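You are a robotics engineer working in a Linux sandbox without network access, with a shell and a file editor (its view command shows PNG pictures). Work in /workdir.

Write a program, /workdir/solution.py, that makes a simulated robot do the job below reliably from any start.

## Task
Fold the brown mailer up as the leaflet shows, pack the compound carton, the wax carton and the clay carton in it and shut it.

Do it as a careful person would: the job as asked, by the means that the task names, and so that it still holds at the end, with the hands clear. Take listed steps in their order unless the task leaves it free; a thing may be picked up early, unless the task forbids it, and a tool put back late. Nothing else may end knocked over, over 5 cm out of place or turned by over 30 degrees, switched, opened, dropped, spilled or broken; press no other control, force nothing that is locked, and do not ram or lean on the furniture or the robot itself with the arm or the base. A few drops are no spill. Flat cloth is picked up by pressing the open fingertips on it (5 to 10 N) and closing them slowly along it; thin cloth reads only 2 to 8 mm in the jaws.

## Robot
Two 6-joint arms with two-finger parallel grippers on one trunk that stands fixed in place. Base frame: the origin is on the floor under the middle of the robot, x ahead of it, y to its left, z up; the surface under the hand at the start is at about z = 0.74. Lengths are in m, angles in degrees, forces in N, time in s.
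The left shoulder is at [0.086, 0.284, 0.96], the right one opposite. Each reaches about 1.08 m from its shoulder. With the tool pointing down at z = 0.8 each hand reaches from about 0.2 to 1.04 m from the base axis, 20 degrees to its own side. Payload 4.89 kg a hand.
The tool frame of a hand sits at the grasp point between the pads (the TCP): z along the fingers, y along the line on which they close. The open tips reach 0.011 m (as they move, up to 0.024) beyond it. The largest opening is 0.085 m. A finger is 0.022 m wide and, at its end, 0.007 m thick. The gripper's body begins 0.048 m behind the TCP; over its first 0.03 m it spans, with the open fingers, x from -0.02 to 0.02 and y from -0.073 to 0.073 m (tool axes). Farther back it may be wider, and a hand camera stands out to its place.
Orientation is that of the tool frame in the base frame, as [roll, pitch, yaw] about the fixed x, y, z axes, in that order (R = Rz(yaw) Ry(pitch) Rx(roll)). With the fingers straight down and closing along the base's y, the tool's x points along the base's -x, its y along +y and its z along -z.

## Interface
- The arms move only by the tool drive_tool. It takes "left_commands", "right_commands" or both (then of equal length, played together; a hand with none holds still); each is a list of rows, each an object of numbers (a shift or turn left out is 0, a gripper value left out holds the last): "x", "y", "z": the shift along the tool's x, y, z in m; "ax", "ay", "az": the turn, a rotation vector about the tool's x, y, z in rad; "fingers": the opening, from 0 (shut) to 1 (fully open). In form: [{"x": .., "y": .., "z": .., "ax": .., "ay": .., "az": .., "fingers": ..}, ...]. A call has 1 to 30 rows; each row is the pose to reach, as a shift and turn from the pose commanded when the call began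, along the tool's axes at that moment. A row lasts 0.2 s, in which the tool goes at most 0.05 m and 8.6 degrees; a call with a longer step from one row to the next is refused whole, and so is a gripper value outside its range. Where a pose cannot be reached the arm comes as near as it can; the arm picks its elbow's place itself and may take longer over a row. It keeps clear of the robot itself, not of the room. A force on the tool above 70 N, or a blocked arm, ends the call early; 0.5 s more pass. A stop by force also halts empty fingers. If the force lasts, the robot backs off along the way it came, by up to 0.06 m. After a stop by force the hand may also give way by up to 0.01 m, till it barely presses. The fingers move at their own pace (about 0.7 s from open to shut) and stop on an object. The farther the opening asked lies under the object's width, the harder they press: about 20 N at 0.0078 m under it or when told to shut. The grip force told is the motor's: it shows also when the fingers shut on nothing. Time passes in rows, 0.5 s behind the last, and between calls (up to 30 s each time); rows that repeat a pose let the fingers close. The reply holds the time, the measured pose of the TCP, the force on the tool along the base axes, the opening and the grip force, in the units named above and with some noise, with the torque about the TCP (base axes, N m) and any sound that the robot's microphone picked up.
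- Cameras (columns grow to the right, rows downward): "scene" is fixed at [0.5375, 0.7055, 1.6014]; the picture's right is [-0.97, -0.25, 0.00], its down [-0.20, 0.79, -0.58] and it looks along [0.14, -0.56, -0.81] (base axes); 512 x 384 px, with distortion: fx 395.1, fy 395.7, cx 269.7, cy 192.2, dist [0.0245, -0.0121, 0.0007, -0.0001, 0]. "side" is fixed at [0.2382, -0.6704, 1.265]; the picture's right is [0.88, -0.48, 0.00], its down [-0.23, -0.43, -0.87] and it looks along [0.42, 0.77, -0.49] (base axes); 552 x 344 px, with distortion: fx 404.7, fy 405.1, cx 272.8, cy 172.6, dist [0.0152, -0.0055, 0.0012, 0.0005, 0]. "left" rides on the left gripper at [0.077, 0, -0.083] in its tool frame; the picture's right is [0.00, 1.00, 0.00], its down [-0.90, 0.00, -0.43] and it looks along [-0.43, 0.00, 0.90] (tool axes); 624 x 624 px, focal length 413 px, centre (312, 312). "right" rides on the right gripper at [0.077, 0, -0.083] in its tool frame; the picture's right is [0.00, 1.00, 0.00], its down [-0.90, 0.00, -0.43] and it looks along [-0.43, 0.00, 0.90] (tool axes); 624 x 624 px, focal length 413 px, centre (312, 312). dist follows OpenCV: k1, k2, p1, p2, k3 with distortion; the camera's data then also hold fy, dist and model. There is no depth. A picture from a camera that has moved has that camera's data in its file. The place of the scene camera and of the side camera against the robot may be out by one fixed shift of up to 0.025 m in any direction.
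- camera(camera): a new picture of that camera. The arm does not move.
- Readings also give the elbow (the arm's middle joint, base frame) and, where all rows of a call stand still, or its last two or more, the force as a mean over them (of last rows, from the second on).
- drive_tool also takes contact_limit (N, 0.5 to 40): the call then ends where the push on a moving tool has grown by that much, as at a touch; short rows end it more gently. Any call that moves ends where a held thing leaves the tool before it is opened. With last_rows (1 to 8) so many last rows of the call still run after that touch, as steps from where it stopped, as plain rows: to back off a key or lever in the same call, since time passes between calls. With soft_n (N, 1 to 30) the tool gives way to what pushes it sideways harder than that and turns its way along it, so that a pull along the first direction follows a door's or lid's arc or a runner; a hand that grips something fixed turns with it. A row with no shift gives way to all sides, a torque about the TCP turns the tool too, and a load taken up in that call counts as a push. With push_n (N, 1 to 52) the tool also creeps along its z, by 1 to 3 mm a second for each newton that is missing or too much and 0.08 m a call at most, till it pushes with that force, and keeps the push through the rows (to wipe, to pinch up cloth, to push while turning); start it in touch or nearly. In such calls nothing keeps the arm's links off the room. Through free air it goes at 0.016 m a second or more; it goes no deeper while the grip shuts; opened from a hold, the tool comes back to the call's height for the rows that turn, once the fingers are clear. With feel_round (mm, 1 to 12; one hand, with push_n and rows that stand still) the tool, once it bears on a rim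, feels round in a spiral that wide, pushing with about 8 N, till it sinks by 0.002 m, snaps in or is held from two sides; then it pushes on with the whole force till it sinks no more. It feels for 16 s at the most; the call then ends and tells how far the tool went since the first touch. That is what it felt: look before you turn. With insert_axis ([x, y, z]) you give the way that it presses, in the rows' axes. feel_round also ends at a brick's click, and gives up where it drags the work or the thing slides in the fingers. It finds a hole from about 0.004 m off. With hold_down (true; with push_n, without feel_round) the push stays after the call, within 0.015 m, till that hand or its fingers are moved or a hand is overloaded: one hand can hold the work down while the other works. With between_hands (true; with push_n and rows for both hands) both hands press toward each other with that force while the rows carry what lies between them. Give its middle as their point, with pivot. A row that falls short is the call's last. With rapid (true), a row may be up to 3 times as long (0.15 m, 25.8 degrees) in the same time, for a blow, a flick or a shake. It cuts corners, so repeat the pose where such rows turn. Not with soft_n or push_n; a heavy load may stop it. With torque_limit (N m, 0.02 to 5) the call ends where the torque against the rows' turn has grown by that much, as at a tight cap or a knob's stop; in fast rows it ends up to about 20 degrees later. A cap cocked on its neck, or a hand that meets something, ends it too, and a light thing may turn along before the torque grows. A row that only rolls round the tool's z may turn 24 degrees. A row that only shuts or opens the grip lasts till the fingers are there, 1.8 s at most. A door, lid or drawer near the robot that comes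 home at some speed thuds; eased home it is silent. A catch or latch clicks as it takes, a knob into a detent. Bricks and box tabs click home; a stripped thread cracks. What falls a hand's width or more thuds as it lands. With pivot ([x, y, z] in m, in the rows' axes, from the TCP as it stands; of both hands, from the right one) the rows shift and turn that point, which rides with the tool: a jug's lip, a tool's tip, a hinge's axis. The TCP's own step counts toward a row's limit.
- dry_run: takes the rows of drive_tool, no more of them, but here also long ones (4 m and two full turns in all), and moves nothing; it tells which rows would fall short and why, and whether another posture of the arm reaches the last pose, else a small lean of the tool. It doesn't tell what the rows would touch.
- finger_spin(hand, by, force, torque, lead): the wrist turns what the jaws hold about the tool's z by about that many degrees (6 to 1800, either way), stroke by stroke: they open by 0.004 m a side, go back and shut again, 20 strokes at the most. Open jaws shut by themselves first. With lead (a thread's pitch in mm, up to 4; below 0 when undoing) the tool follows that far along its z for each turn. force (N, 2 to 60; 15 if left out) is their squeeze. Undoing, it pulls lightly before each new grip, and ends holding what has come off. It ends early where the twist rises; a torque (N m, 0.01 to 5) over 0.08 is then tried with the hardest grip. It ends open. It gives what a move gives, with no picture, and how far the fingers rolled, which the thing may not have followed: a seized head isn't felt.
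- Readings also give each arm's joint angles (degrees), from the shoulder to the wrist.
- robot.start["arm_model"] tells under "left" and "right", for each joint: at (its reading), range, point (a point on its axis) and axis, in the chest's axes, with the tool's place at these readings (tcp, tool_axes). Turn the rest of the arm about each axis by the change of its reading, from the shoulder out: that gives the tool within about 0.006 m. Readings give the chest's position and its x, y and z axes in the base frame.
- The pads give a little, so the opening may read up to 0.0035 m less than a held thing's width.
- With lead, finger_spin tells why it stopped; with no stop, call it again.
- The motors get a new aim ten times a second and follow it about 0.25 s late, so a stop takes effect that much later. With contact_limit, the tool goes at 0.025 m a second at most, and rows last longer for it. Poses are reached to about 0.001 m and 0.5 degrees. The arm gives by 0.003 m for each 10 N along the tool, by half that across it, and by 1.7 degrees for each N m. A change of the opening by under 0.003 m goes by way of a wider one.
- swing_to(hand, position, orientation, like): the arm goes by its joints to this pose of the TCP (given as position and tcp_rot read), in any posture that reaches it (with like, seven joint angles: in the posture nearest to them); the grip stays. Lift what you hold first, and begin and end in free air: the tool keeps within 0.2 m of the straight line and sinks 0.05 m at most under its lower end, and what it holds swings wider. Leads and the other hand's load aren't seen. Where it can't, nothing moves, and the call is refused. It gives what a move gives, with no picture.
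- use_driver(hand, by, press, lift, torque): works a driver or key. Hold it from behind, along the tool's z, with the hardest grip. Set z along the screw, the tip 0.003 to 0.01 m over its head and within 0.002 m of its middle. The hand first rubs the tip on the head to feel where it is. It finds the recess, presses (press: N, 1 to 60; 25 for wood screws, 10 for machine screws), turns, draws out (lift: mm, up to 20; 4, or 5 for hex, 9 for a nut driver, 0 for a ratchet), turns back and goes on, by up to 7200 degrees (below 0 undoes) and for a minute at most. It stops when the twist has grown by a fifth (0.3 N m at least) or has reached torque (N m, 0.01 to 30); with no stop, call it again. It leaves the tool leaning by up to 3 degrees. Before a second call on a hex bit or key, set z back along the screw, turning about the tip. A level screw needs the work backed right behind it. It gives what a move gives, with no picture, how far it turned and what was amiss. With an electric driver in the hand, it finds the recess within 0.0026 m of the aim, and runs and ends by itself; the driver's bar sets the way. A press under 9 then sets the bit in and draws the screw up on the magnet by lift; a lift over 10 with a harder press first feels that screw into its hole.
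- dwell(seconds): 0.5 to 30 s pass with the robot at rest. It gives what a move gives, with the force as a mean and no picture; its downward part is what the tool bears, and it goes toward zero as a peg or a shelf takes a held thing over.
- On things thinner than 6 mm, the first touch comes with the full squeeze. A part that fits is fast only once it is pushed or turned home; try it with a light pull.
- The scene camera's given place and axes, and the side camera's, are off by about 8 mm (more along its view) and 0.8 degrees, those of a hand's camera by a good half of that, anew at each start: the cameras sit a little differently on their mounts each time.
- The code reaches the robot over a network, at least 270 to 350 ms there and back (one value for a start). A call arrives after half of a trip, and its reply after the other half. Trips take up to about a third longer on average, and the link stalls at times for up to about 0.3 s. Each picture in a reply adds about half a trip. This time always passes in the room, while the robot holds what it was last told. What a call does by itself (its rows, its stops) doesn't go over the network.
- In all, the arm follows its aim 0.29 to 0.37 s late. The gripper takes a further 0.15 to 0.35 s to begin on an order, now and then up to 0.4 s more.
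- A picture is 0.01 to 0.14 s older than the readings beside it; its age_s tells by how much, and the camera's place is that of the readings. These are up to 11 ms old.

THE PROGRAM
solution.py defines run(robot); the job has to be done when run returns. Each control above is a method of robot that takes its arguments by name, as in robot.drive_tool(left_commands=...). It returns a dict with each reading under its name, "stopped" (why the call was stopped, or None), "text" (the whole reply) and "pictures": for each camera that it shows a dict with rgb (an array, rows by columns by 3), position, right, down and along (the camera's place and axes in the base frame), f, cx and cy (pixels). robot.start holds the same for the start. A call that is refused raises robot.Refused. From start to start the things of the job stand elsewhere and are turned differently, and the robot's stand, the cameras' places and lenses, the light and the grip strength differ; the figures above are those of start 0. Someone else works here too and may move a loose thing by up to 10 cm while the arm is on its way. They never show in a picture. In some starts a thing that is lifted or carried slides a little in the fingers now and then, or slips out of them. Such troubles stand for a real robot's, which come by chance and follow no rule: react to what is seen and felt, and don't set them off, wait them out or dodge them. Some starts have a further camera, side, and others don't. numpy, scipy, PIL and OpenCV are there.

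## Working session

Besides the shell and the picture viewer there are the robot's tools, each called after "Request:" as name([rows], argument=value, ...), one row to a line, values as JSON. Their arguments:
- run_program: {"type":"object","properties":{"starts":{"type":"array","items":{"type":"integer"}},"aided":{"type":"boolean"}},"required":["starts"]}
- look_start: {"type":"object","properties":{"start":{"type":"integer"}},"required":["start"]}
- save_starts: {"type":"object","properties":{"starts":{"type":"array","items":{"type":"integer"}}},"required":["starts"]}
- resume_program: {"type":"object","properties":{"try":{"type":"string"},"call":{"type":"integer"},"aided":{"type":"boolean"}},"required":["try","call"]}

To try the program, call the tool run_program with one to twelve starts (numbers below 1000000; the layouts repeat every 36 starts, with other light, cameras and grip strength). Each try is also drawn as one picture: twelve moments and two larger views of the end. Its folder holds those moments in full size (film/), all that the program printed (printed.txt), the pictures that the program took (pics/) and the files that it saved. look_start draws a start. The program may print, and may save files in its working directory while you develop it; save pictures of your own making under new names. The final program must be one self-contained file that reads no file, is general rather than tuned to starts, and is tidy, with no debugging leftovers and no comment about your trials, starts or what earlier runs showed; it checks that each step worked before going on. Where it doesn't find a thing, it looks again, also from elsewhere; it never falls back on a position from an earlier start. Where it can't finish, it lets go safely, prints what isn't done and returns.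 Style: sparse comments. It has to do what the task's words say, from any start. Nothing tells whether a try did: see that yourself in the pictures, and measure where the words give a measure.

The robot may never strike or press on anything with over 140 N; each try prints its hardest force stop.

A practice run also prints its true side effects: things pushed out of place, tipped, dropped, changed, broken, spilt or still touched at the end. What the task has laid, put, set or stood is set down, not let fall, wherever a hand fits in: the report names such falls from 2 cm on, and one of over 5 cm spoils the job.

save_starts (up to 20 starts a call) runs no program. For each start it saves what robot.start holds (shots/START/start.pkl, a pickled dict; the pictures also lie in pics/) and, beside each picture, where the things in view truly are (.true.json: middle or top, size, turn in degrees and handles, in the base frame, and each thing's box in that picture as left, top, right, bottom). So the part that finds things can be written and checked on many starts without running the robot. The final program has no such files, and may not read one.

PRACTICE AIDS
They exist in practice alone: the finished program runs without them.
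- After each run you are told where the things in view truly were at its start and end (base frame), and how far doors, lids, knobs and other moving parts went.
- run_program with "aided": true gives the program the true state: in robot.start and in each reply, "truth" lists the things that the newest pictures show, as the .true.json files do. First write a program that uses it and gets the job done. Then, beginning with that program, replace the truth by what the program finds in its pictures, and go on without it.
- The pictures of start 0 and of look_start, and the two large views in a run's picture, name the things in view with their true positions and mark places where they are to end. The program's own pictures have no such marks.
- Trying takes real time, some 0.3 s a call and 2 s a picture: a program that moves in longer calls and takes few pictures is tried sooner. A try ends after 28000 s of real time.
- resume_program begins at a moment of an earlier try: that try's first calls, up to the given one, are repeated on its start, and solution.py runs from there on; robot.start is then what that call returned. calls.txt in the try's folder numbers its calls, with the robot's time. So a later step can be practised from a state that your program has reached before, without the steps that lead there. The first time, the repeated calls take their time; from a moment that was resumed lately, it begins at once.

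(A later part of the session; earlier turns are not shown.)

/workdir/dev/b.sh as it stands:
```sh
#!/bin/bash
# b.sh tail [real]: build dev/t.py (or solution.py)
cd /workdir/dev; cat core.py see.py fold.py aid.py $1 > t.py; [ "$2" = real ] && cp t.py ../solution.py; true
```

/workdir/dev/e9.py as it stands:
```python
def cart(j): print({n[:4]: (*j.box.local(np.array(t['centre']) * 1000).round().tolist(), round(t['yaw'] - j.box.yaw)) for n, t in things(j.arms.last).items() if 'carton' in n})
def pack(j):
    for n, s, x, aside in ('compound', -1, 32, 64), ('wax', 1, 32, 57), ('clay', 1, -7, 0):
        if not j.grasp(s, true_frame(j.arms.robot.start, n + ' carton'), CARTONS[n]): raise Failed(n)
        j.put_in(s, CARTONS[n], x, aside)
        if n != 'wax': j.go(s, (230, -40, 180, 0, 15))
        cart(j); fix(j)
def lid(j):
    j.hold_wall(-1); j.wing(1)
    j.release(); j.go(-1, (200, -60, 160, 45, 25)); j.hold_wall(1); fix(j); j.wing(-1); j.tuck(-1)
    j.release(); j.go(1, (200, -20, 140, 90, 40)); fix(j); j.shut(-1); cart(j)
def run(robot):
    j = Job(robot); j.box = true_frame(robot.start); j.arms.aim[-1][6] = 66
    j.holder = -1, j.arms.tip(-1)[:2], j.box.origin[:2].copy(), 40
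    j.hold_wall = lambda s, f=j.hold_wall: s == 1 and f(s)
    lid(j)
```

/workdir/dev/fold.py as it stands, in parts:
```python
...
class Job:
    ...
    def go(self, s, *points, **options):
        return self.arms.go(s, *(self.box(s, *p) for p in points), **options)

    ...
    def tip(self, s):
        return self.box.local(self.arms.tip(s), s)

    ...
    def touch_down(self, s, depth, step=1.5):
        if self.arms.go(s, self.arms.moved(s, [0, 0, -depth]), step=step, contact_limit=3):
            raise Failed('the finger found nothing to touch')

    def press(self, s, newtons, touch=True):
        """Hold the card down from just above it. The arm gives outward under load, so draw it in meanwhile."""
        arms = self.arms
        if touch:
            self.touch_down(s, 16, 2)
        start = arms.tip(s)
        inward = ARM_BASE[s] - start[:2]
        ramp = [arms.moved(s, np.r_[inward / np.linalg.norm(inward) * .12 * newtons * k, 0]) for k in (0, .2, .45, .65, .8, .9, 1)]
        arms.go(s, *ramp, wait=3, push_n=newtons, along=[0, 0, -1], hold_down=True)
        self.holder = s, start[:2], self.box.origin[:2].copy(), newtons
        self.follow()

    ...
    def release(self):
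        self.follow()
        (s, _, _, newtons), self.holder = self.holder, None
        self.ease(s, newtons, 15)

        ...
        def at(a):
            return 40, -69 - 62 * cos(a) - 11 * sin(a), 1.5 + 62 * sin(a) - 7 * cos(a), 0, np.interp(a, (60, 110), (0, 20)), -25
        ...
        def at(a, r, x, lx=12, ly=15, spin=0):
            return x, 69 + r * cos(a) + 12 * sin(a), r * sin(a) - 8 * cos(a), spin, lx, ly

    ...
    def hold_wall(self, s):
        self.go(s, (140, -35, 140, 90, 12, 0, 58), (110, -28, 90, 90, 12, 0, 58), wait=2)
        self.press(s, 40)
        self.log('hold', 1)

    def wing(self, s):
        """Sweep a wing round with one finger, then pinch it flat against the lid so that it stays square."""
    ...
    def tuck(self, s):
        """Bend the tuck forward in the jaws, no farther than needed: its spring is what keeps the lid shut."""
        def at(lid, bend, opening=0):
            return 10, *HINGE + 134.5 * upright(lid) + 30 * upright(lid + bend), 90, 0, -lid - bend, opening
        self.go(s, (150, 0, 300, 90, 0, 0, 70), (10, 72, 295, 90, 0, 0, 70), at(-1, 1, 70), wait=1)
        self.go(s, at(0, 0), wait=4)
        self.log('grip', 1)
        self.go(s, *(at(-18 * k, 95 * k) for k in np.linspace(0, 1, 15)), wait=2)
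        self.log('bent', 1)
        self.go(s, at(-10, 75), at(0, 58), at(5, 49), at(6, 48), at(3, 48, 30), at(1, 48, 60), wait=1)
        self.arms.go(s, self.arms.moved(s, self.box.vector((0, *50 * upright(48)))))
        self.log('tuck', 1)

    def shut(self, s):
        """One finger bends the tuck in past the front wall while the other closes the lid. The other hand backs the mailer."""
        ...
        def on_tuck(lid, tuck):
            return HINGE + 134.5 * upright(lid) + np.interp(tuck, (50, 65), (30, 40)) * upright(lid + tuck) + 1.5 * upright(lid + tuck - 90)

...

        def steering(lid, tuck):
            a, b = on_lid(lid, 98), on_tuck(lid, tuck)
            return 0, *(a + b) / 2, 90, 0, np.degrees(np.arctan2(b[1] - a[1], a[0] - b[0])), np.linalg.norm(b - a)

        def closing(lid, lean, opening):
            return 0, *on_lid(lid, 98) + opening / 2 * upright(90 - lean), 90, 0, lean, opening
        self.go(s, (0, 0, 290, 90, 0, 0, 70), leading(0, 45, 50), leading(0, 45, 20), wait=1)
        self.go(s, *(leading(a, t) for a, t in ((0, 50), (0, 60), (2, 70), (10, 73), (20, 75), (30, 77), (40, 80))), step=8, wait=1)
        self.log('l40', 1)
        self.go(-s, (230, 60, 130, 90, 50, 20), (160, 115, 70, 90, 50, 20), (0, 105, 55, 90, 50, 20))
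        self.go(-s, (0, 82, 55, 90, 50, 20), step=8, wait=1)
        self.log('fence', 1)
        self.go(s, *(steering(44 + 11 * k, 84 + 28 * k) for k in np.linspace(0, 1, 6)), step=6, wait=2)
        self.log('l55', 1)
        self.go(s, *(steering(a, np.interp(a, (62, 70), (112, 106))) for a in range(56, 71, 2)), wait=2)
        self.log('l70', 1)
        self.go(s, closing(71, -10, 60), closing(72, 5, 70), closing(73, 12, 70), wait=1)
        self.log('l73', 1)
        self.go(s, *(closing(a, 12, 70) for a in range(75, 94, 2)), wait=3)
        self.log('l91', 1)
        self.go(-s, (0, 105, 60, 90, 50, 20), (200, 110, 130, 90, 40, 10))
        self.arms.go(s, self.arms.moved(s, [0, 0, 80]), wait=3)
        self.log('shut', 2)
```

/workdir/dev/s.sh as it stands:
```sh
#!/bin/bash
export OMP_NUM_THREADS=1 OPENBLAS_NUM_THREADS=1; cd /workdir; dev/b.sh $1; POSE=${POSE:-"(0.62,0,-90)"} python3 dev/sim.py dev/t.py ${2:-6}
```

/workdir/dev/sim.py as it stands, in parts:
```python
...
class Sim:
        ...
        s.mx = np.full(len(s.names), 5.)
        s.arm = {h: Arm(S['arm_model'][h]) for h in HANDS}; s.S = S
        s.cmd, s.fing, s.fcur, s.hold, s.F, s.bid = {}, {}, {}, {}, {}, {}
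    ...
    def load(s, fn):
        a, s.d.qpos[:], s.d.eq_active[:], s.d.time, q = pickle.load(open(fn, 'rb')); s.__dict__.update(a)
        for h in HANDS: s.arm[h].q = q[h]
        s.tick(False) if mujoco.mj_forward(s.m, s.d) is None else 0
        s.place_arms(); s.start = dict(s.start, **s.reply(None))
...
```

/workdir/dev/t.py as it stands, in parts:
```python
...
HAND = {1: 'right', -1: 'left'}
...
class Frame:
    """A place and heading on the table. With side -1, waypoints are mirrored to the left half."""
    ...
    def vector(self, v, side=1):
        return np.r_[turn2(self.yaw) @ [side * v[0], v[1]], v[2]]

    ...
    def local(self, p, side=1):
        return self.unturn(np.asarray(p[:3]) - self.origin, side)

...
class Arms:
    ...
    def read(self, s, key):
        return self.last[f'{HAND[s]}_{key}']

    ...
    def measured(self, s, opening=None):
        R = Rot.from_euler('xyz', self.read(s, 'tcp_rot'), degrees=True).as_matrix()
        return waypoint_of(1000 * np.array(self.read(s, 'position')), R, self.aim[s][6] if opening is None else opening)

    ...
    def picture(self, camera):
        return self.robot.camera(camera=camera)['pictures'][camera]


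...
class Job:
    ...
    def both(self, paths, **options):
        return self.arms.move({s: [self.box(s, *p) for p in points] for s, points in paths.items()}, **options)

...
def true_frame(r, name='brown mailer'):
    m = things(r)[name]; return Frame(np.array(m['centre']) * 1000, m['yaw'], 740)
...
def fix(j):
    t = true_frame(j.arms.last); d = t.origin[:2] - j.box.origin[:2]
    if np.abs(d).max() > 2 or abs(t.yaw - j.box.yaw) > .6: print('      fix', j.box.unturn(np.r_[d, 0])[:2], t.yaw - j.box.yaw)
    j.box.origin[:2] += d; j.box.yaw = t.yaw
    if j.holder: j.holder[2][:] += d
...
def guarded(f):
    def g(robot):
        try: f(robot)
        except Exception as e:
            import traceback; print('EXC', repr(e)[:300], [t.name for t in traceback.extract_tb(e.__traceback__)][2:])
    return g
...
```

```bash
cd /workdir/dev; python3 - <<'E'
s=open('fold.py').read()
s=s.replace("np.interp(tuck, (50, 65), (30, 40))","np.interp(lid, (30, 55), (36, 33))")
s=s.replace("at(5, 49), at(6, 48), at(3, 48, 30)","at(7, 49), at(8, 48), at(3, 48, 30)")
s=s.replace("((0, 50), (0, 60), (2, 70), (10, 73), (20, 75), (30, 77), (40, 80))","((0, 50), (0, 60), (1, 70), (5, 77), (15, 80), (25, 82), (36, 85))")
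s=s.replace("steering(44 + 11 * k, 84 + 28 * k) for k in np.linspace(0, 1, 6)","steering(a, t) for a, t in ((38, 92), (41, 102), (45, 109), (50, 112))")
s=s.replace("np.interp(a, (62, 70), (112, 106))) for a in range(56, 71, 2)","np.interp(a, (62, 70), (112, 106))) for a in range(52, 71, 2)")
open('fold.py','w').write(s)
E
cat > e11.py <<'E'
def run(robot):
    j = Job(robot); j.box = true_frame(robot.start); j.arms.aim[-1][6] = 66
    j.holder = -1, j.arms.tip(-1)[:2], j.box.origin[:2].copy(), 40
    j.wing(1)
    j.release(); j.go(-1, (200, -60, 160, 45, 25)); j.hold_wall(1); fix(j); j.wing(-1); j.tuck(-1)
    j.release(); j.go(1, (200, -20, 140, 90, 40))
E
cat > e12.py <<'E'
import os
def run(robot):
    j = Job(robot); j.box = true_frame(robot.start); j.arms.aim[-1][6] = 60
    dy, dz = eval(os.environ.get('D', '0,0')); j.box.origin += j.box.vector((0, dy, dz))
    tr = []; t0 = robot.tick
    def tick(*a):
        t0(*a); tr.append((*robot.local('tuck flap', (0, 346.5))[1:], *np.degrees([robot.d.joint(n).qpos[0] for n in ('lid', 'tuck flap')])))
    robot.tick = tick
    if 'D' in os.environ: j.log = lambda *a: 0
    j.shut(-1); tr = np.array(tr); k = np.argmax(tr[:, 1] < 78)
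    print('D', dy, dz, 'entry Y', tr[k], 'max tuck', tr[:, 3].max().round(), 'end', tr[-1, 2:])
E
POSE="(0.65,0,-90)" LOAD=packed SAVE=tucked ./s.sh e11.py | cut -c1-170 | tail -3
POSE="(0.65,0,-90)" LOAD=tucked ./s.sh e12.py | cut -c1-170
for d in 4,0 -4,0 -8,0 8,0 0,2 0,-2; do D=$d POSE="(0.65,0,-90)" LOAD=tucked ./s.sh e12.py | grep -v ^robot; done
```

```text
      !! 378.7 right hand body geom 5 touches right lid wing 1.4N
  380 tuck     | B91 Lid0 Tk48 | off [-7. -1.] 0  T l:tuckflap=16 r:rightwalltop=12 r*:rightlidwing=4
robot 383s, real 5s, calls 19, fmax 42
  390 l40      l(0 -7 169.8) f(0.1 -2.2 4.0) g71.2 r(208 -20 139.9) f(0.0 0.0 0.0) | F86 B91 Lid39 Tk75 lfe90 rfe90 lbe90 rbe90 lO89 rO89 lT85 rT85 lI89 rI89 lW93 rW92 | 
  393 fence    l(0 -6 169.6) f(0.0 -1.7 3.5) g71.1 r(-0 82 55.2) f(0.0 0.0 0.0) | lW92 | off [0. 0.] 0  T l:tuckflap=2
  396 l55      l(0 -27 137.3) f(0.1 -4.0 3.3) g43.2 r(-0 83 55.2) f(0.0 2.8 0.4) | B89 Lid54 Tk104 | off [0. 1.] 0  T l:tuckflap=7 r*:lid=1 r*:backwall=3
  398 l70      l(-0 -43 101.0) f(0.1 -3.9 1.4) g45.4 r(-0 83 55.2) f(0.0 3.3 -0.0) | Lid73 Tk98 lW93 rW93 | off [0. 1.] 0  T l:tuckflap=5 r*:backwall=4
  400 l73      l(-0 -58 114.9) f(-0.5 -0.1 3.2) g70.5 r(-0 82 55.2) f(0.1 0.9 0.0) | F85 B90 | off [0. 1.] 0  T l:tuckflap=1 r*:backwall=3 l:lid=2
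  403 l91      l(0 -63 82.6) f(-0.6 -1.4 7.3) g70.6 r(-0 82 55.1) f(0.1 0.6 -0.0) | Lid93 Tk87 lI90 lW94 rW95 | off [0. 1.] 0  T l:lid=4 r*:backwall=1
  406 shut     r(200 110 129.9) f(0.0 0.0 -0.0) | F86 | off [0. 1.] 0  T l:lid=4
D 0 0 entry Y [-65.3  77.9  60.4 103.9] max tuck 105.0 end [92.7 86.6]
robot 406s, real 3s, calls 10, fmax 8
D 4 0 entry Y [-66.8  77.7  65.   98.3] max tuck 100.0 end [96.5 82.3]
D -4 0 entry Y [-66.8  77.7  58.4 104.8] max tuck 105.0 end [91.2 88.2]
D -8 0 entry Y [-67.4  77.8  58.4 104.3] max tuck 104.0 end [91.2 88.2]
D 8 0 entry Y [-68.5  77.6  65.6  96.4] max tuck 96.0 end [96.7 82.1]
D 0 2 entry Y [-65.9  77.6  60.3 103.6] max tuck 104.0 end [92.5 86.8]
D 0 -2 entry Y [-60.9  77.7  59.  108.7] max tuck 109.0 end [91.7 87.6]
```

```bash
cd /workdir/dev; python3 - <<'E'
s=open('fold.py').read()
s=s.replace("np.interp(lid, (30, 55), (36, 33))","np.interp(lid, (30, 55), (44, 41))")
s=s.replace("at(7, 49), at(8, 48), at(3, 48, 30)","at(8, 49), at(10, 48), at(3, 48, 30)")
s=s.replace("return 0, *(a + b) / 2, 90","return 0, *(a + b) / 2 + (np.interp(tuck, (85, 105), (0, 3)), 0), 90")
s=s.replace("steering(a, np.interp(a, (62, 70), (112, 106))) for a in range(52, 71, 2)","steering(a, np.interp(a, (60, 68), (112, 106))) for a in range(52, 69, 2)")
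s=s.replace("closing(71, -10, 60), closing(72, 5, 70), closing(73, 12, 70)","closing(69, -12, 60), closing(70, 3, 70), closing(72, 12, 70)")
s=s.replace("(140, -35, 140, 90, 12, 0, 58), (110, -28, 90, 90, 12, 0, 58)","(140, -35, 140, 90, 14, -4, 58), (109.5, -28, 92, 90, 14, -4, 58)")
s=s.replace("(140, -35, 140, 90, 14, -4, 58), (109.5, -28, 92, 90, 14, -4, 58)","(140, -35, 140, 90, 14, 0, 54), (109.5, -31, 92, 90, 14, 0, 54)")
open('fold.py','w').write(s)
E
POSE="(0.65,0,-90)" LOAD=packed SAVE=tucked ./s.sh e11.py | cut -c1-170 | tail -3
POSE="(0.65,0,-90)" LOAD=tucked ./s.sh e12.py | cut -c1-170
for d in 4,0 -4,0 -8,0 8,0 0,2 0,-2; do D=$d POSE="(0.65,0,-90)" LOAD=tucked ./s.sh e12.py | grep -v ^robot; done
```

```text
  378 bent     l(-10 81 212.5) f(-1.8 -1.7 3.3) g2.3 | B85 Lid-11 Tk93 rbe91 | off [-6.  0.] 0  T l:tuckflap=13 r:rightwalltop=11
  381 tuck     | B90 Lid0 Tk49 rbe90 rW92 | off [-7.  0.] 0  T l:tuckflap=11 r:rightwalltop=11
robot 383s, real 5s, calls 19, fmax 41
  390 l40      l(0 -13 165.3) f(-0.1 -1.5 3.0) g71.0 r(208 -20 139.9) f(0.0 0.0 0.0) | F86 B91 Lid36 Tk82 lfe90 rfe90 lbe90 rbe90 lO89 rO89 lT85 rT85 lI89 rI89 lW93 rW92 
  393 fence    l(0 -13 165.2) f(-0.0 -1.4 2.8) g70.9 r(-0 82 55.1) f(0.0 0.0 0.0) | lW92 | off [0. 0.] 0  T l:tuckflap=3
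  396 l55      l(0 -24 133.0) f(0.1 -2.5 2.6) g47.2 r(-0 82 55.1) f(0.0 0.0 0.0) | Lid48 Tk115 | off [0. 1.] 0  T l:tuckflap=4
  398 l70      l(0 -39 101.0) f(0.2 -2.0 1.7) g50.4 r(-0 82 55.1) f(0.0 0.0 0.0) | Lid66 Tk108 | off [0. 2.] 0  T l:tuckflap=3 l:lid=3
  400 l73      l(0 -57 116.2) f(0.1 2.5 2.2) g71.0 r(-0 82 55.1) f(0.0 0.0 0.0) | F85 Lid70 Tk100 | off [0. 1.] 0  T l:lid=2 l:tuckflap=3 r*:backwall=0
  403 l91      l(0 -63 82.6) f(-0.6 -0.6 7.4) g70.8 r(-0 82 55.1) f(0.0 0.0 0.0) | Lid91 Tk88 lI90 lW95 rW95 | off [0. 1.] 0  T l:lid=4
  406 shut     r(200 110 130.0) f(0.0 0.0 0.0) | F86 lI89 lW94 | off [0. 1.] 0  T l:lid=4
D 0 0 entry Y [-56.2  77.9  57.4 113.8] max tuck 115.0 end [91.1 88.3]
robot 406s, real 2s, calls 10, fmax 8
D 4 0 entry Y [-56.3  77.6  57.6 113.7] max tuck 116.0 end [91.1 88.3]
D -4 0 entry Y [-59.2  78.   57.5 111.4] max tuck 111.0 end [91.2 88.3]
D -8 0 entry Y [-59.9  78.   57.6 110.8] max tuck 111.0 end [91.2 88.3]
D 8 0 entry Y [-47.6  77.7  57.2 121.1] max tuck 122.0 end [91.1 88.3]
D 0 2 entry Y [-56.6  77.8  57.5 113.5] max tuck 114.0 end [91.1 88.3]
D 0 -2 entry Y [-54.9  77.8  57.4 115. ] max tuck 116.0 end [91.2 88.2]
```

```bash
cd /workdir/dev; ./b.sh e9.py real
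```

```text
(no output)
```

Request:
resume_program(try="019_start6", call=195, aided=true)

```text
start 6: the program crashed; ended at 537 s after 9 calls; force stops 0; side effects: parcel right roll is still touched; picture: runs/022_start6/film.png
truly, at the start (base frame, m): brown mailer middle [0.666, 0.009, 0.741], turned -92.0 degrees; compound carton middle [0.612, 0.415, 0.749], turned 87.0 degrees; brown mailer inside top [0.67, 0.009, 0.743], turned -92.0 degrees; wax carton middle [0.636, -0.318, 0.748], turned -4.0 degrees; clay carton middle [0.819, -0.308, 0.748], turned -60.0 degrees; brown mailer left inner wall middle [0.673, 0.236, 0.741], turned to 0.0 degrees (shut 90.0, open 0.0); brown mailer left wall top middle [0.671, 0.196, 0.741], turned to 0.0 degrees (shut 90.0, open 0.0); brown mailer right inner wall middle [0.659, -0.218, 0.741], turned to 0.0 degrees (shut 90.0, open 0.0); brown mailer left outer wall middle [0.67, 0.155, 0.741], turned to 0.0 degrees (shut 90.0, open 0.0); brown mailer right wall top middle [0.66, -0.178, 0.741], turned to 0.0 degrees (shut 90.0, open 0.0); brown mailer left back ear middle [0.775, 0.142, 0.741], turned to 0.0 degrees (shut 90.0, open 0.0); brown mailer right outer wall middle [0.662, -0.137, 0.741], turned to 0.0 degrees (shut 90.0, open 0.0); brown mailer left front ear middle [0.565, 0.148, 0.741], turned to -0.0 degrees (shut 90.0, open 0.0); brown mailer right front ear middle [0.557, -0.124, 0.741], turned to -0.0 degrees (shut 90.0, open 0.0); brown mailer left lid wing middle [0.882, 0.128, 0.741], turned to 0.0 degrees (shut 90.0, open 0.0); brown mailer right back ear middle [0.767, -0.13, 0.741], turned to 0.0 degrees (shut 90.0, open 0.0)
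truly, at the end (base frame, m): brown mailer middle [0.679, -0.012, 0.741], turned -76.0 degrees; compound carton middle [0.667, 0.052, 0.752], turned 14.0 degrees; brown mailer inside top [0.683, -0.012, 0.743], turned -76.0 degrees; wax carton middle [0.694, -0.067, 0.751], turned 12.0 degrees; clay carton middle [0.655, -0.003, 0.751], turned 7.0 degrees; brown mailer right wall top middle [0.704, -0.115, 0.816], turned to 92.0 degrees (shut 90.0, open 0.0); brown mailer right front ear middle [0.668, -0.123, 0.777], turned to 89.6 degrees (shut 90.0, open 0.0); brown mailer right outer wall middle [0.705, -0.118, 0.779], turned to 89.7 degrees (shut 90.0, open 0.0); brown mailer right inner wall middle [0.703, -0.111, 0.779], turned to 87.4 degrees (shut 90.0, open 0.0); brown mailer right lid wing middle [0.742, -0.098, 0.885], turned to 88.1 degrees (shut 90.0, open 0.0); brown mailer right back ear middle [0.74, -0.106, 0.777], turned to 89.6 degrees (shut 90.0, open 0.0); brown mailer front wall middle [0.613, -0.029, 0.779], turned to 90.9 degrees (shut 90.0, open 0.0); brown mailer left lid wing middle [0.716, 0.126, 0.885], turned to -0.1 degrees (shut 90.0, open 0.0); brown mailer left wall top middle [0.654, 0.09, 0.816], turned to 92.8 degrees (shut 90.0, open 0.0); brown mailer lid middle [0.746, 0.004, 0.884], turned to -1.4 degrees (shut 90.0, open 0.0); brown mailer back wall middle [0.746, 0.004, 0.779], turned to 90.8 degrees (shut 90.0, open 0.0)
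truly, parts that move: brown mailer left inner wall turns from 90 (shut) to 0 (open) degrees: 0 at the start, 0 to 86.6 on the way, 86.6 at the end; brown mailer left wall top turns from 90 (shut) to 0 (open) degrees: 0 at the start, 0 to 92.9 on the way, 92.8 at the end; brown mailer right inner wall turns from 90 (shut) to 0 (open) degrees: 0 at the start, 0 to 87.4 on the way, 87.4 at the end; brown mailer left outer wall turns from 90 (shut) to 0 (open) degrees: 0 at the start, 0 to 90.1 on the way, 89.7 at the end; brown mailer right wall top turns from 90 (shut) to 0 (open) degrees: 0 at the start, 0 to 92.2 on the way, 92 at the end; brown mailer left back ear turns from 90 (shut) to 0 (open) degrees: 0 at the start, 0 to 89.7 on the way, 89.6 at the end; brown mailer right outer wall turns from 90 (shut) to 0 (open) degrees: 0 at the start, 0 to 89.7 on the way, 89.7 at the end; brown mailer left front ear turns from 90 (shut) to 0 (open) degrees: -0 at the start, -0 to -0 on the way, -0 at the end
  518 w90      r(105 61 128.9) f(0.8 0.5 0.2) g71.2 | Lid3 lbe90 rbe90 lO90 rO90 lT93 rT92 lI86 rI87 rW84 | off [0. 0.] 0 tilt2
  522 w160     r(59 63 127.7) f(1.4 -1.4 -0.2) g16.6 | Lid-3 rW161 | off [0. 0.] 0 tilt1
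  526 wing     | F91 B91 Lid-1 Tk1 rW88 | off [-1.  0.] 0
Traceback (most recent call last):
  File "solution.py", line 606, in run
    lid(j)
    ~~~^^^
  File "solution.py", line 600, in lid
    j.release(); j.go(-1, (200, -60, 160, 45, 25)); j.hold_wall(1); fix(j); j.wing(-1); j.tuck(-1)
                                                    ~~~~~~~~~~~^^^
  File "solution.py", line 605, in <lambda>
    j.hold_wall = lambda s, f=j.hold_wall: s == 1 and f(s)
                                                      ~^^^
  File "solution.py", line 482, in hold_wall
    self.press(s, 40)
    ~~~~~~~~~~^^^^^^^
  File "solution.py", line 223, in press
    self.touch_down(s, 16, 2)
    ~~~~~~~~~~~~~~~^^^^^^^^^^
  File "solution.py", line 217, in touch_down
    raise Failed('the finger found nothing to touch')
<run_path>.Failed: the finger found nothing to touch
```

```bash
cd /workdir/dev; sed -i 's/            self.touch_down(s, 16, 2)\n        start/XX/' fold.py; python3 - <<'E'
s=open('/workdir/dev/fold.py').read()
s=s.replace("""        if touch:
            self.touch_down(s, 16, 2)""","""        if touch:
            self.touch_down(s, 22, 2)""")
open('/workdir/dev/fold.py','w').write(s)
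E
./b.sh e9.py real
```

```text
(no output)
```

Request:
resume_program(try="019_start6", call=195, aided=true)

```text
start 6: the program ran to its end; ended at 608 s after 32 calls; force stops 0; side effects: none; picture: runs/023_start6/film.png
truly, at the start (base frame, m): brown mailer middle [0.666, 0.009, 0.741], turned -92.0 degrees; compound carton middle [0.612, 0.415, 0.749], turned 87.0 degrees; brown mailer inside top [0.67, 0.009, 0.743], turned -92.0 degrees; wax carton middle [0.636, -0.318, 0.748], turned -4.0 degrees; clay carton middle [0.819, -0.308, 0.748], turned -60.0 degrees; brown mailer left inner wall middle [0.673, 0.236, 0.741], turned to 0.0 degrees (shut 90.0, open 0.0); brown mailer left wall top middle [0.671, 0.196, 0.741], turned to 0.0 degrees (shut 90.0, open 0.0); brown mailer right inner wall middle [0.659, -0.218, 0.741], turned to 0.0 degrees (shut 90.0, open 0.0); brown mailer left outer wall middle [0.67, 0.155, 0.741], turned to 0.0 degrees (shut 90.0, open 0.0); brown mailer right wall top middle [0.66, -0.178, 0.741], turned to 0.0 degrees (shut 90.0, open 0.0); brown mailer left back ear middle [0.775, 0.142, 0.741], turned to 0.0 degrees (shut 90.0, open 0.0); brown mailer right outer wall middle [0.662, -0.137, 0.741], turned to 0.0 degrees (shut 90.0, open 0.0); brown mailer left front ear middle [0.565, 0.148, 0.741], turned to -0.0 degrees (shut 90.0, open 0.0); brown mailer right front ear middle [0.557, -0.124, 0.741], turned to -0.0 degrees (shut 90.0, open 0.0); brown mailer left lid wing middle [0.882, 0.128, 0.741], turned to 0.0 degrees (shut 90.0, open 0.0); brown mailer right back ear middle [0.767, -0.13, 0.741], turned to 0.0 degrees (shut 90.0, open 0.0)
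truly, at the end (base frame, m): brown mailer middle [0.67, -0.016, 0.741], turned -77.0 degrees; compound carton middle [0.657, 0.048, 0.752], turned 14.0 degrees; brown mailer inside top [0.674, -0.015, 0.743], turned -77.0 degrees; wax carton middle [0.684, -0.071, 0.751], turned 12.0 degrees; clay carton middle [0.645, -0.007, 0.751], turned 7.0 degrees; brown mailer lid middle [0.67, -0.016, 0.822], turned to 84.1 degrees (shut 90.0, open 0.0); brown mailer tuck flap middle [0.605, -0.032, 0.794], turned to 95.1 degrees (shut 90.0, open 0.0); brown mailer front wall middle [0.603, -0.032, 0.779], turned to 89.6 degrees (shut 90.0, open 0.0); brown mailer left wall top middle [0.646, 0.086, 0.816], turned to 92.6 degrees (shut 90.0, open 0.0); brown mailer right wall top middle [0.694, -0.119, 0.816], turned to 91.9 degrees (shut 90.0, open 0.0); brown mailer left lid wing middle [0.645, 0.078, 0.794], turned to 89.1 degrees (shut 90.0, open 0.0); brown mailer right lid wing middle [0.69, -0.112, 0.794], turned to 89.1 degrees (shut 90.0, open 0.0); brown mailer right front ear middle [0.657, -0.127, 0.778], turned to 89.6 degrees (shut 90.0, open 0.0); brown mailer left inner wall middle [0.646, 0.082, 0.779], turned to 86.9 degrees (shut 90.0, open 0.0); brown mailer right inner wall middle [0.693, -0.115, 0.779], turned to 87.5 degrees (shut 90.0, open 0.0); brown mailer right back ear middle [0.73, -0.11, 0.777], turned to 89.6 degrees (shut 90.0, open 0.0)
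truly, parts that move: brown mailer left inner wall turns from 90 (shut) to 0 (open) degrees: 0 at the start, 0 to 86.9 on the way, 86.9 at the end; brown mailer left wall top turns from 90 (shut) to 0 (open) degrees: 0 at the start, 0 to 92.9 on the way, 92.6 at the end; brown mailer right inner wall turns from 90 (shut) to 0 (open) degrees: 0 at the start, 0 to 87.5 on the way, 87.5 at the end; brown mailer left outer wall turns from 90 (shut) to 0 (open) degrees: 0 at the start, 0 to 90.1 on the way, 89.7 at the end; brown mailer right wall top turns from 90 (shut) to 0 (open) degrees: 0 at the start, 0 to 92.2 on the way, 91.9 at the end; brown mailer left back ear turns from 90 (shut) to 0 (open) degrees: 0 at the start, 0 to 89.7 on the way, 89.6 at the end; brown mailer right outer wall turns from 90 (shut) to 0 (open) degrees: 0 at the start, 0 to 89.7 on the way, 89.7 at the end; brown mailer left front ear turns from 90 (shut) to 0 (open) degrees: -0 at the start, -0 to -0 on the way, -0 at the end
  518 w90      r(105 61 128.9) f(0.8 0.5 0.2) g71.2 | Lid3 lbe90 rbe90 lO90 rO90 lT93 rT92 lI86 rI87 rW84 | off [0. 0.] 0 tilt2
  522 w160     r(59 63 127.7) f(1.4 -1.4 -0.2) g16.6 | Lid-3 rW161 | off [0. 0.] 0 tilt1
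  526 wing     | F91 B91 Lid-1 Tk1 rW88 | off [-1.  0.] 0
  540 hold     r(110 -31 75.7) f(-2.3 -1.7 39.9) g58.2 | rfe90 | off [-0.  1.] 0
  547 w90      l(-105 60 128.7) f(-2.0 0.2 0.4) g71.5 | lI87 lW86 | off [0. 0.] 0 tilt1
  550 w160     l(-60 62 128.8) f(-1.7 -0.2 0.2) g16.3 | Lid-2 lW161 | off [0. 0.] 0 tilt1
  555 wing     | Lid-1 lW88 | off [0. 0.] 0
  561 grip     | Lid-2 | off [0. 1.] 0
  566 bent     l(-10 80 214.5) f(-1.9 -2.0 2.2) g3.2 | B85 Lid-9 Tk90 | off [0. 1.] 0
  570 tuck     l(-11 7 266.2) f(-0.2 0.1 -1.2) g60.1 | B90 Lid1 Tk46 | off [0. 1.] 0
  584 l40      l(-1 -14 166.3) f(-2.0 -1.5 2.5) g70.4 r(200 -20 138.9) f(-0.3 -1.1 0.1) | B91 Lid38 Tk77 rI88 | off [0. 0.] 0
  590 fence    l(-0 -14 165.5) f(-0.1 -1.4 2.9) g70.4 r(2 82 54.3) f(1.6 2.3 1.4) | Lid39 Tk75 | off [0. 1.] 0
  593 l55      l(-1 -26 133.4) f(-1.3 -3.7 3.7) g47.2 r(2 81 54.1) f(0.7 1.9 2.2) | Lid52 Tk111 | off [0. 2.] -1
  596 l70      l(-0 -40 101.6) f(0.2 -2.3 1.3) g49.7 r(2 81 53.6) f(0.1 2.0 1.1) | Lid68 Tk105 lW89 rW89 | off [0. 2.] 0
  599 l73      l(-0 -58 117.9) f(-0.2 0.5 2.6) g70.9 r(2 81 53.4) f(0.1 -0.0 0.0) | Lid70 Tk104 | off [0. 2.] -1
  603 l91      l(0 -62 83.3) f(0.0 2.8 5.9) g73.3 r(2 81 53.4) f(-0.1 -0.0 0.0) | F90 Lid84 Tk95 | off [ 1. -9.] -1
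  607 shut     r(203 112 127.4) f(-0.1 0.1 0.1) |  | off [  0. -10.] -1
{'comp': (-65.0, -8.0, 12.0, 90), 'wax ': (57.0, -10.0, 11.0, 88), 'clay': (-14.0, -33.0, 11.0, 83)}
```

```bash
cd /workdir; ls runs/023_start6/film runs/023_start6/pics; tail -8 runs/023_start6/calls.txt; python3 - <<'E'
import cv2,glob,numpy as np
f=sorted(glob.glob('runs/023_start6/film/*.png'))[-4:]
ims=[cv2.imread(x) for x in f]; print([i.shape for i in ims])
out=[cv2.resize(i[150:300,190:370] if i.shape[0]<500 else i,(540,450),interpolation=cv2.INTER_CUBIC) for i in ims]
cv2.imwrite('dev/m2.png',np.vstack([np.hstack(out[:2]),np.hstack(out[2:])]))
E
```

```text
runs/023_start6/film:
00_506s.png
01_506s.png
02_534s.png
03_534s.png
04_566s.png
05_566s.png
06_596s.png
07_596s.png
08_607s.png
09_607s.png
10_608s.png
11_608s.png

runs/023_start6/pics:
279_scene.json
279_scene.png
220 589.7 s drive_tool
221 592.7 s drive_tool
222 596.5 s drive_tool
223 599.0 s drive_tool
224 602.6 s drive_tool
225 604.8 s drive_tool
226 606.7 s drive_tool
227 607.2 s camera
[(400, 640, 3), (400, 640, 3), (400, 640, 3), (400, 640, 3)]
```

View /workdir/dev/m2.png

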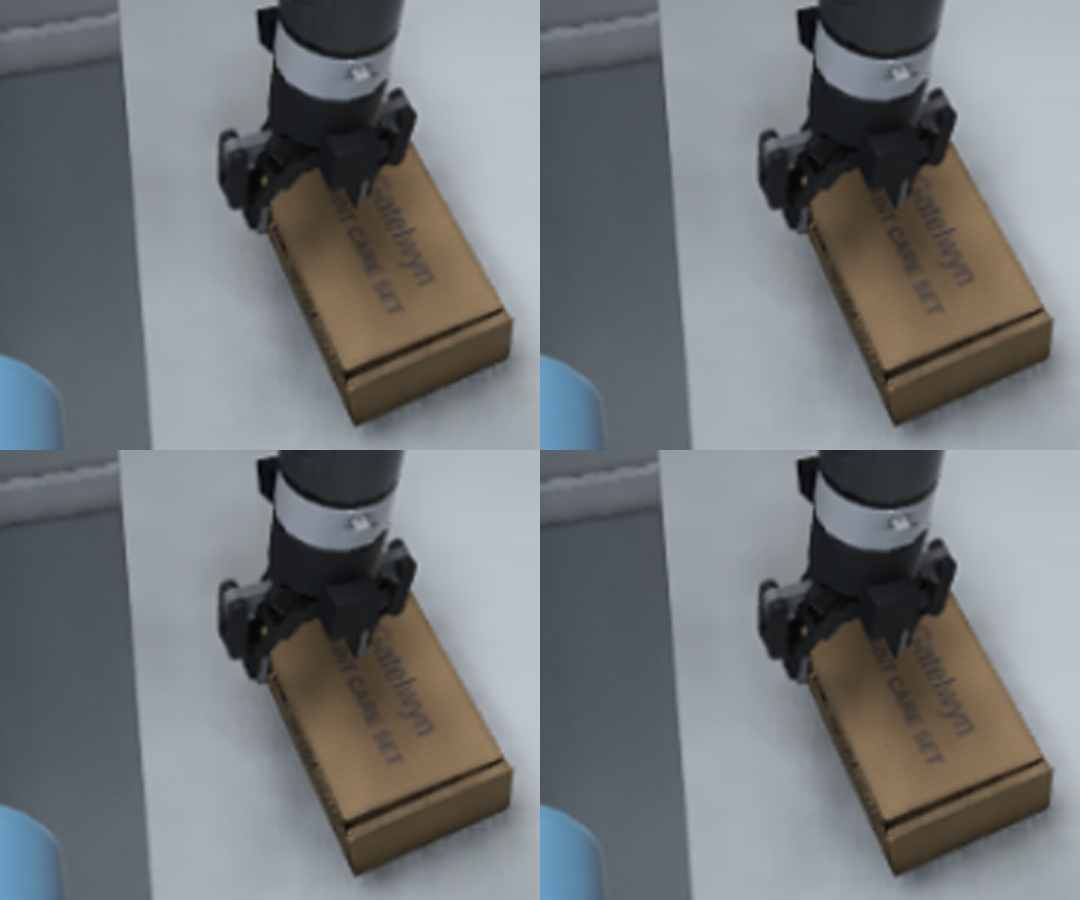

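```bash
cd /workdir
python3 - <<'E'
import cv2,numpy as np,json,pickle
ims=[cv2.resize(cv2.imread(f'shots/{k}/pics/000_scene.png'),(320,240),interpolation=cv2.INTER_AREA) for k in range(0,36,2)][:16]
for k,i in enumerate(ims): cv2.putText(i,str(2*k),(4,16),0,.6,(0,0,255),2)
cv2.imwrite('dev/m2.png',np.vstack([np.hstack(ims[k:k+4]) for k in range(0,16,4)]))
for k in (0,1,2,3,6):
    S=pickle.load(open(f'shots/{k}/start.pkl','rb'))
    print(k,{n:(p['rgb'].shape,round(p['f']),np.round(p['position'],2).tolist()) for n,p in S['pictures'].items()})
print({k:(v if k!='rgb' else 0) for k,v in S['pictures']['left'].items()})
print({k:(v if k!='rgb' else 0) for k,v in S['pictures']['scene'].items()})
print(S['arm_model']['left']['range'])
print({json.load(open(f'shots/{k}/pics/000_scene.true.json'))['things'][0]['foot_top_z'][0] for k in range(36)})
E
```

```text
0 {'scene': ((384, 512, 3), 395, [0.54, 0.71, 1.6]), 'right': ((624, 624, 3), 413, [0.52, -0.16, 1.15]), 'left': ((624, 624, 3), 413, [0.45, 0.37, 1.14]), 'side': ((344, 552, 3), 405, [0.24, -0.67, 1.26])}
1 {'scene': ((384, 512, 3), 391, [0.71, -0.62, 1.56]), 'right': ((624, 624, 3), 413, [0.44, -0.35, 1.1]), 'left': ((624, 624, 3), 413, [0.47, 0.13, 1.16]), 'side': ((344, 552, 3), 452, [0.01, 0.63, 1.24])}
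2 {'scene': ((384, 512, 3), 492, [0.13, 0.58, 1.42]), 'right': ((624, 624, 3), 413, [0.5, -0.41, 1.09]), 'left': ((624, 624, 3), 413, [0.47, 0.1, 1.13]), 'side': ((344, 552, 3), 463, [0.19, -1.25, 1.13])}
3 {'scene': ((384, 512, 3), 392, [0.91, -0.75, 1.5]), 'right': ((624, 624, 3), 413, [0.48, -0.35, 1.12]), 'left': ((624, 624, 3), 413, [0.47, 0.09, 1.1]), 'side': ((344, 552, 3), 460, [0.21, -0.86, 1.11])}
6 {'scene': ((384, 512, 3), 369, [0.62, -0.49, 1.64]), 'right': ((624, 624, 3), 413, [0.52, -0.35, 1.08]), 'left': ((624, 624, 3), 413, [0.63, 0.31, 1.09]), 'side': ((344, 552, 3), 432, [0.13, -0.6, 1.19])}
{'position': array([0.6304, 0.3073, 1.0912]), 'right': array([ 7.0e-04,  1.0e+00, -1.8e-03]), 'down': array([9.022e-01, 2.000e-04, 4.314e-01]), 'along': array([ 0.4314, -0.0019, -0.9022]), 'f': 413.4, 'cx': 312.0, 'cy': 312.0, 'age_s': 0.03, 'rgb': 0}
{'position': array([ 0.6244, -0.4941,  1.6359]), 'right': array([ 0.9801, -0.1986,  0.    ]), 'down': array([-0.1655, -0.8168, -0.5527]), 'along': array([ 0.1098,  0.5417, -0.8334]), 'f': 369.3, 'cx': 269.7, 'cy': 192.2, 'fy': 369.8, 'dist': array([ 0.0245, -0.0121,  0.0007, -0.0001,  0.    ]), 'model': 'radial', 'age_s': 0.053, 'rgb': 0}
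[[-170.0, 170.0], [-95.0, 112.0], [0.0, 0.0], [2.0, 164.0], [-66.0, 273.0], [-170.0, 170.0], [-175.0, 175.0]]
{0.74}
```

View /workdir/dev/m2.png

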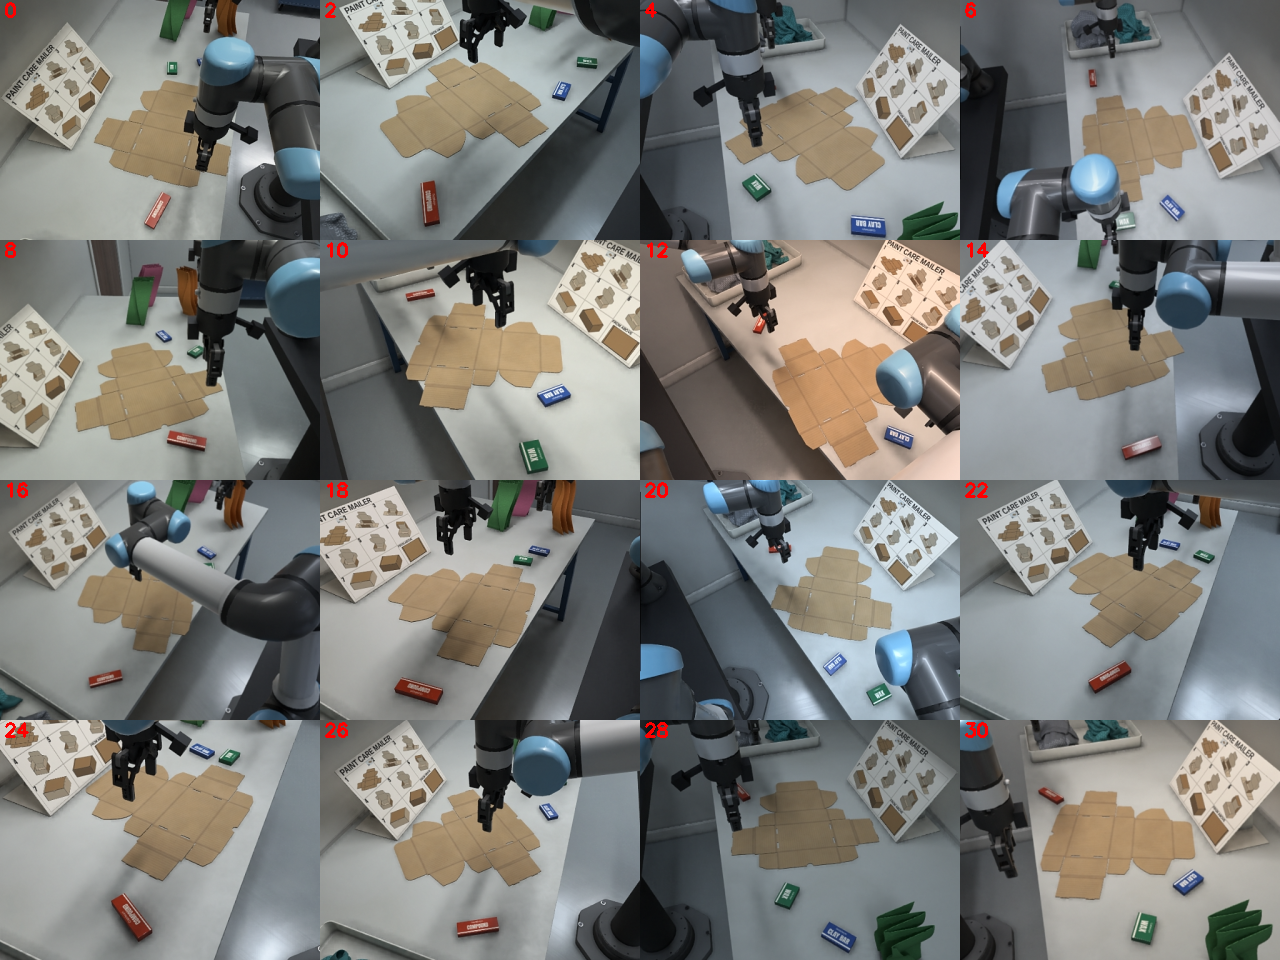

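```bash
cd /workdir/dev
cat > e13.py <<'E'
def run(robot):
    j = Job(robot); j.box = Frame((0, 0), -90, 740)
    for p in (230, 430, 550, 0, 0, -8), (160, 600, 330, 90, 0, 0), (200, 600, 330, 0, 10, 0), (150, 600, 330, -90, 25, 0):
        j.both({s: [p] for s in HAND}, wait=2)
        if p[3] or p[2] > 400:
            for s in HAND: j.arms.picture(HAND[s])
        print(j.arms.last['time_s'], j.tip(1), j.tip(-1))
run = guarded(run)
E
./s.sh e13.py; ./b.sh e13.py real
```

```text
2.7 [230. 430. 550.] [230. 430. 550.]
5.6 [160. 600. 330.] [160. 600. 330.]
8.5 [200. 600. 330.] [200. 600. 330.]
11.4 [150. 600. 330.] [150. 600. 330.]
robot 11s, real 1s, calls 4, fmax 0
```

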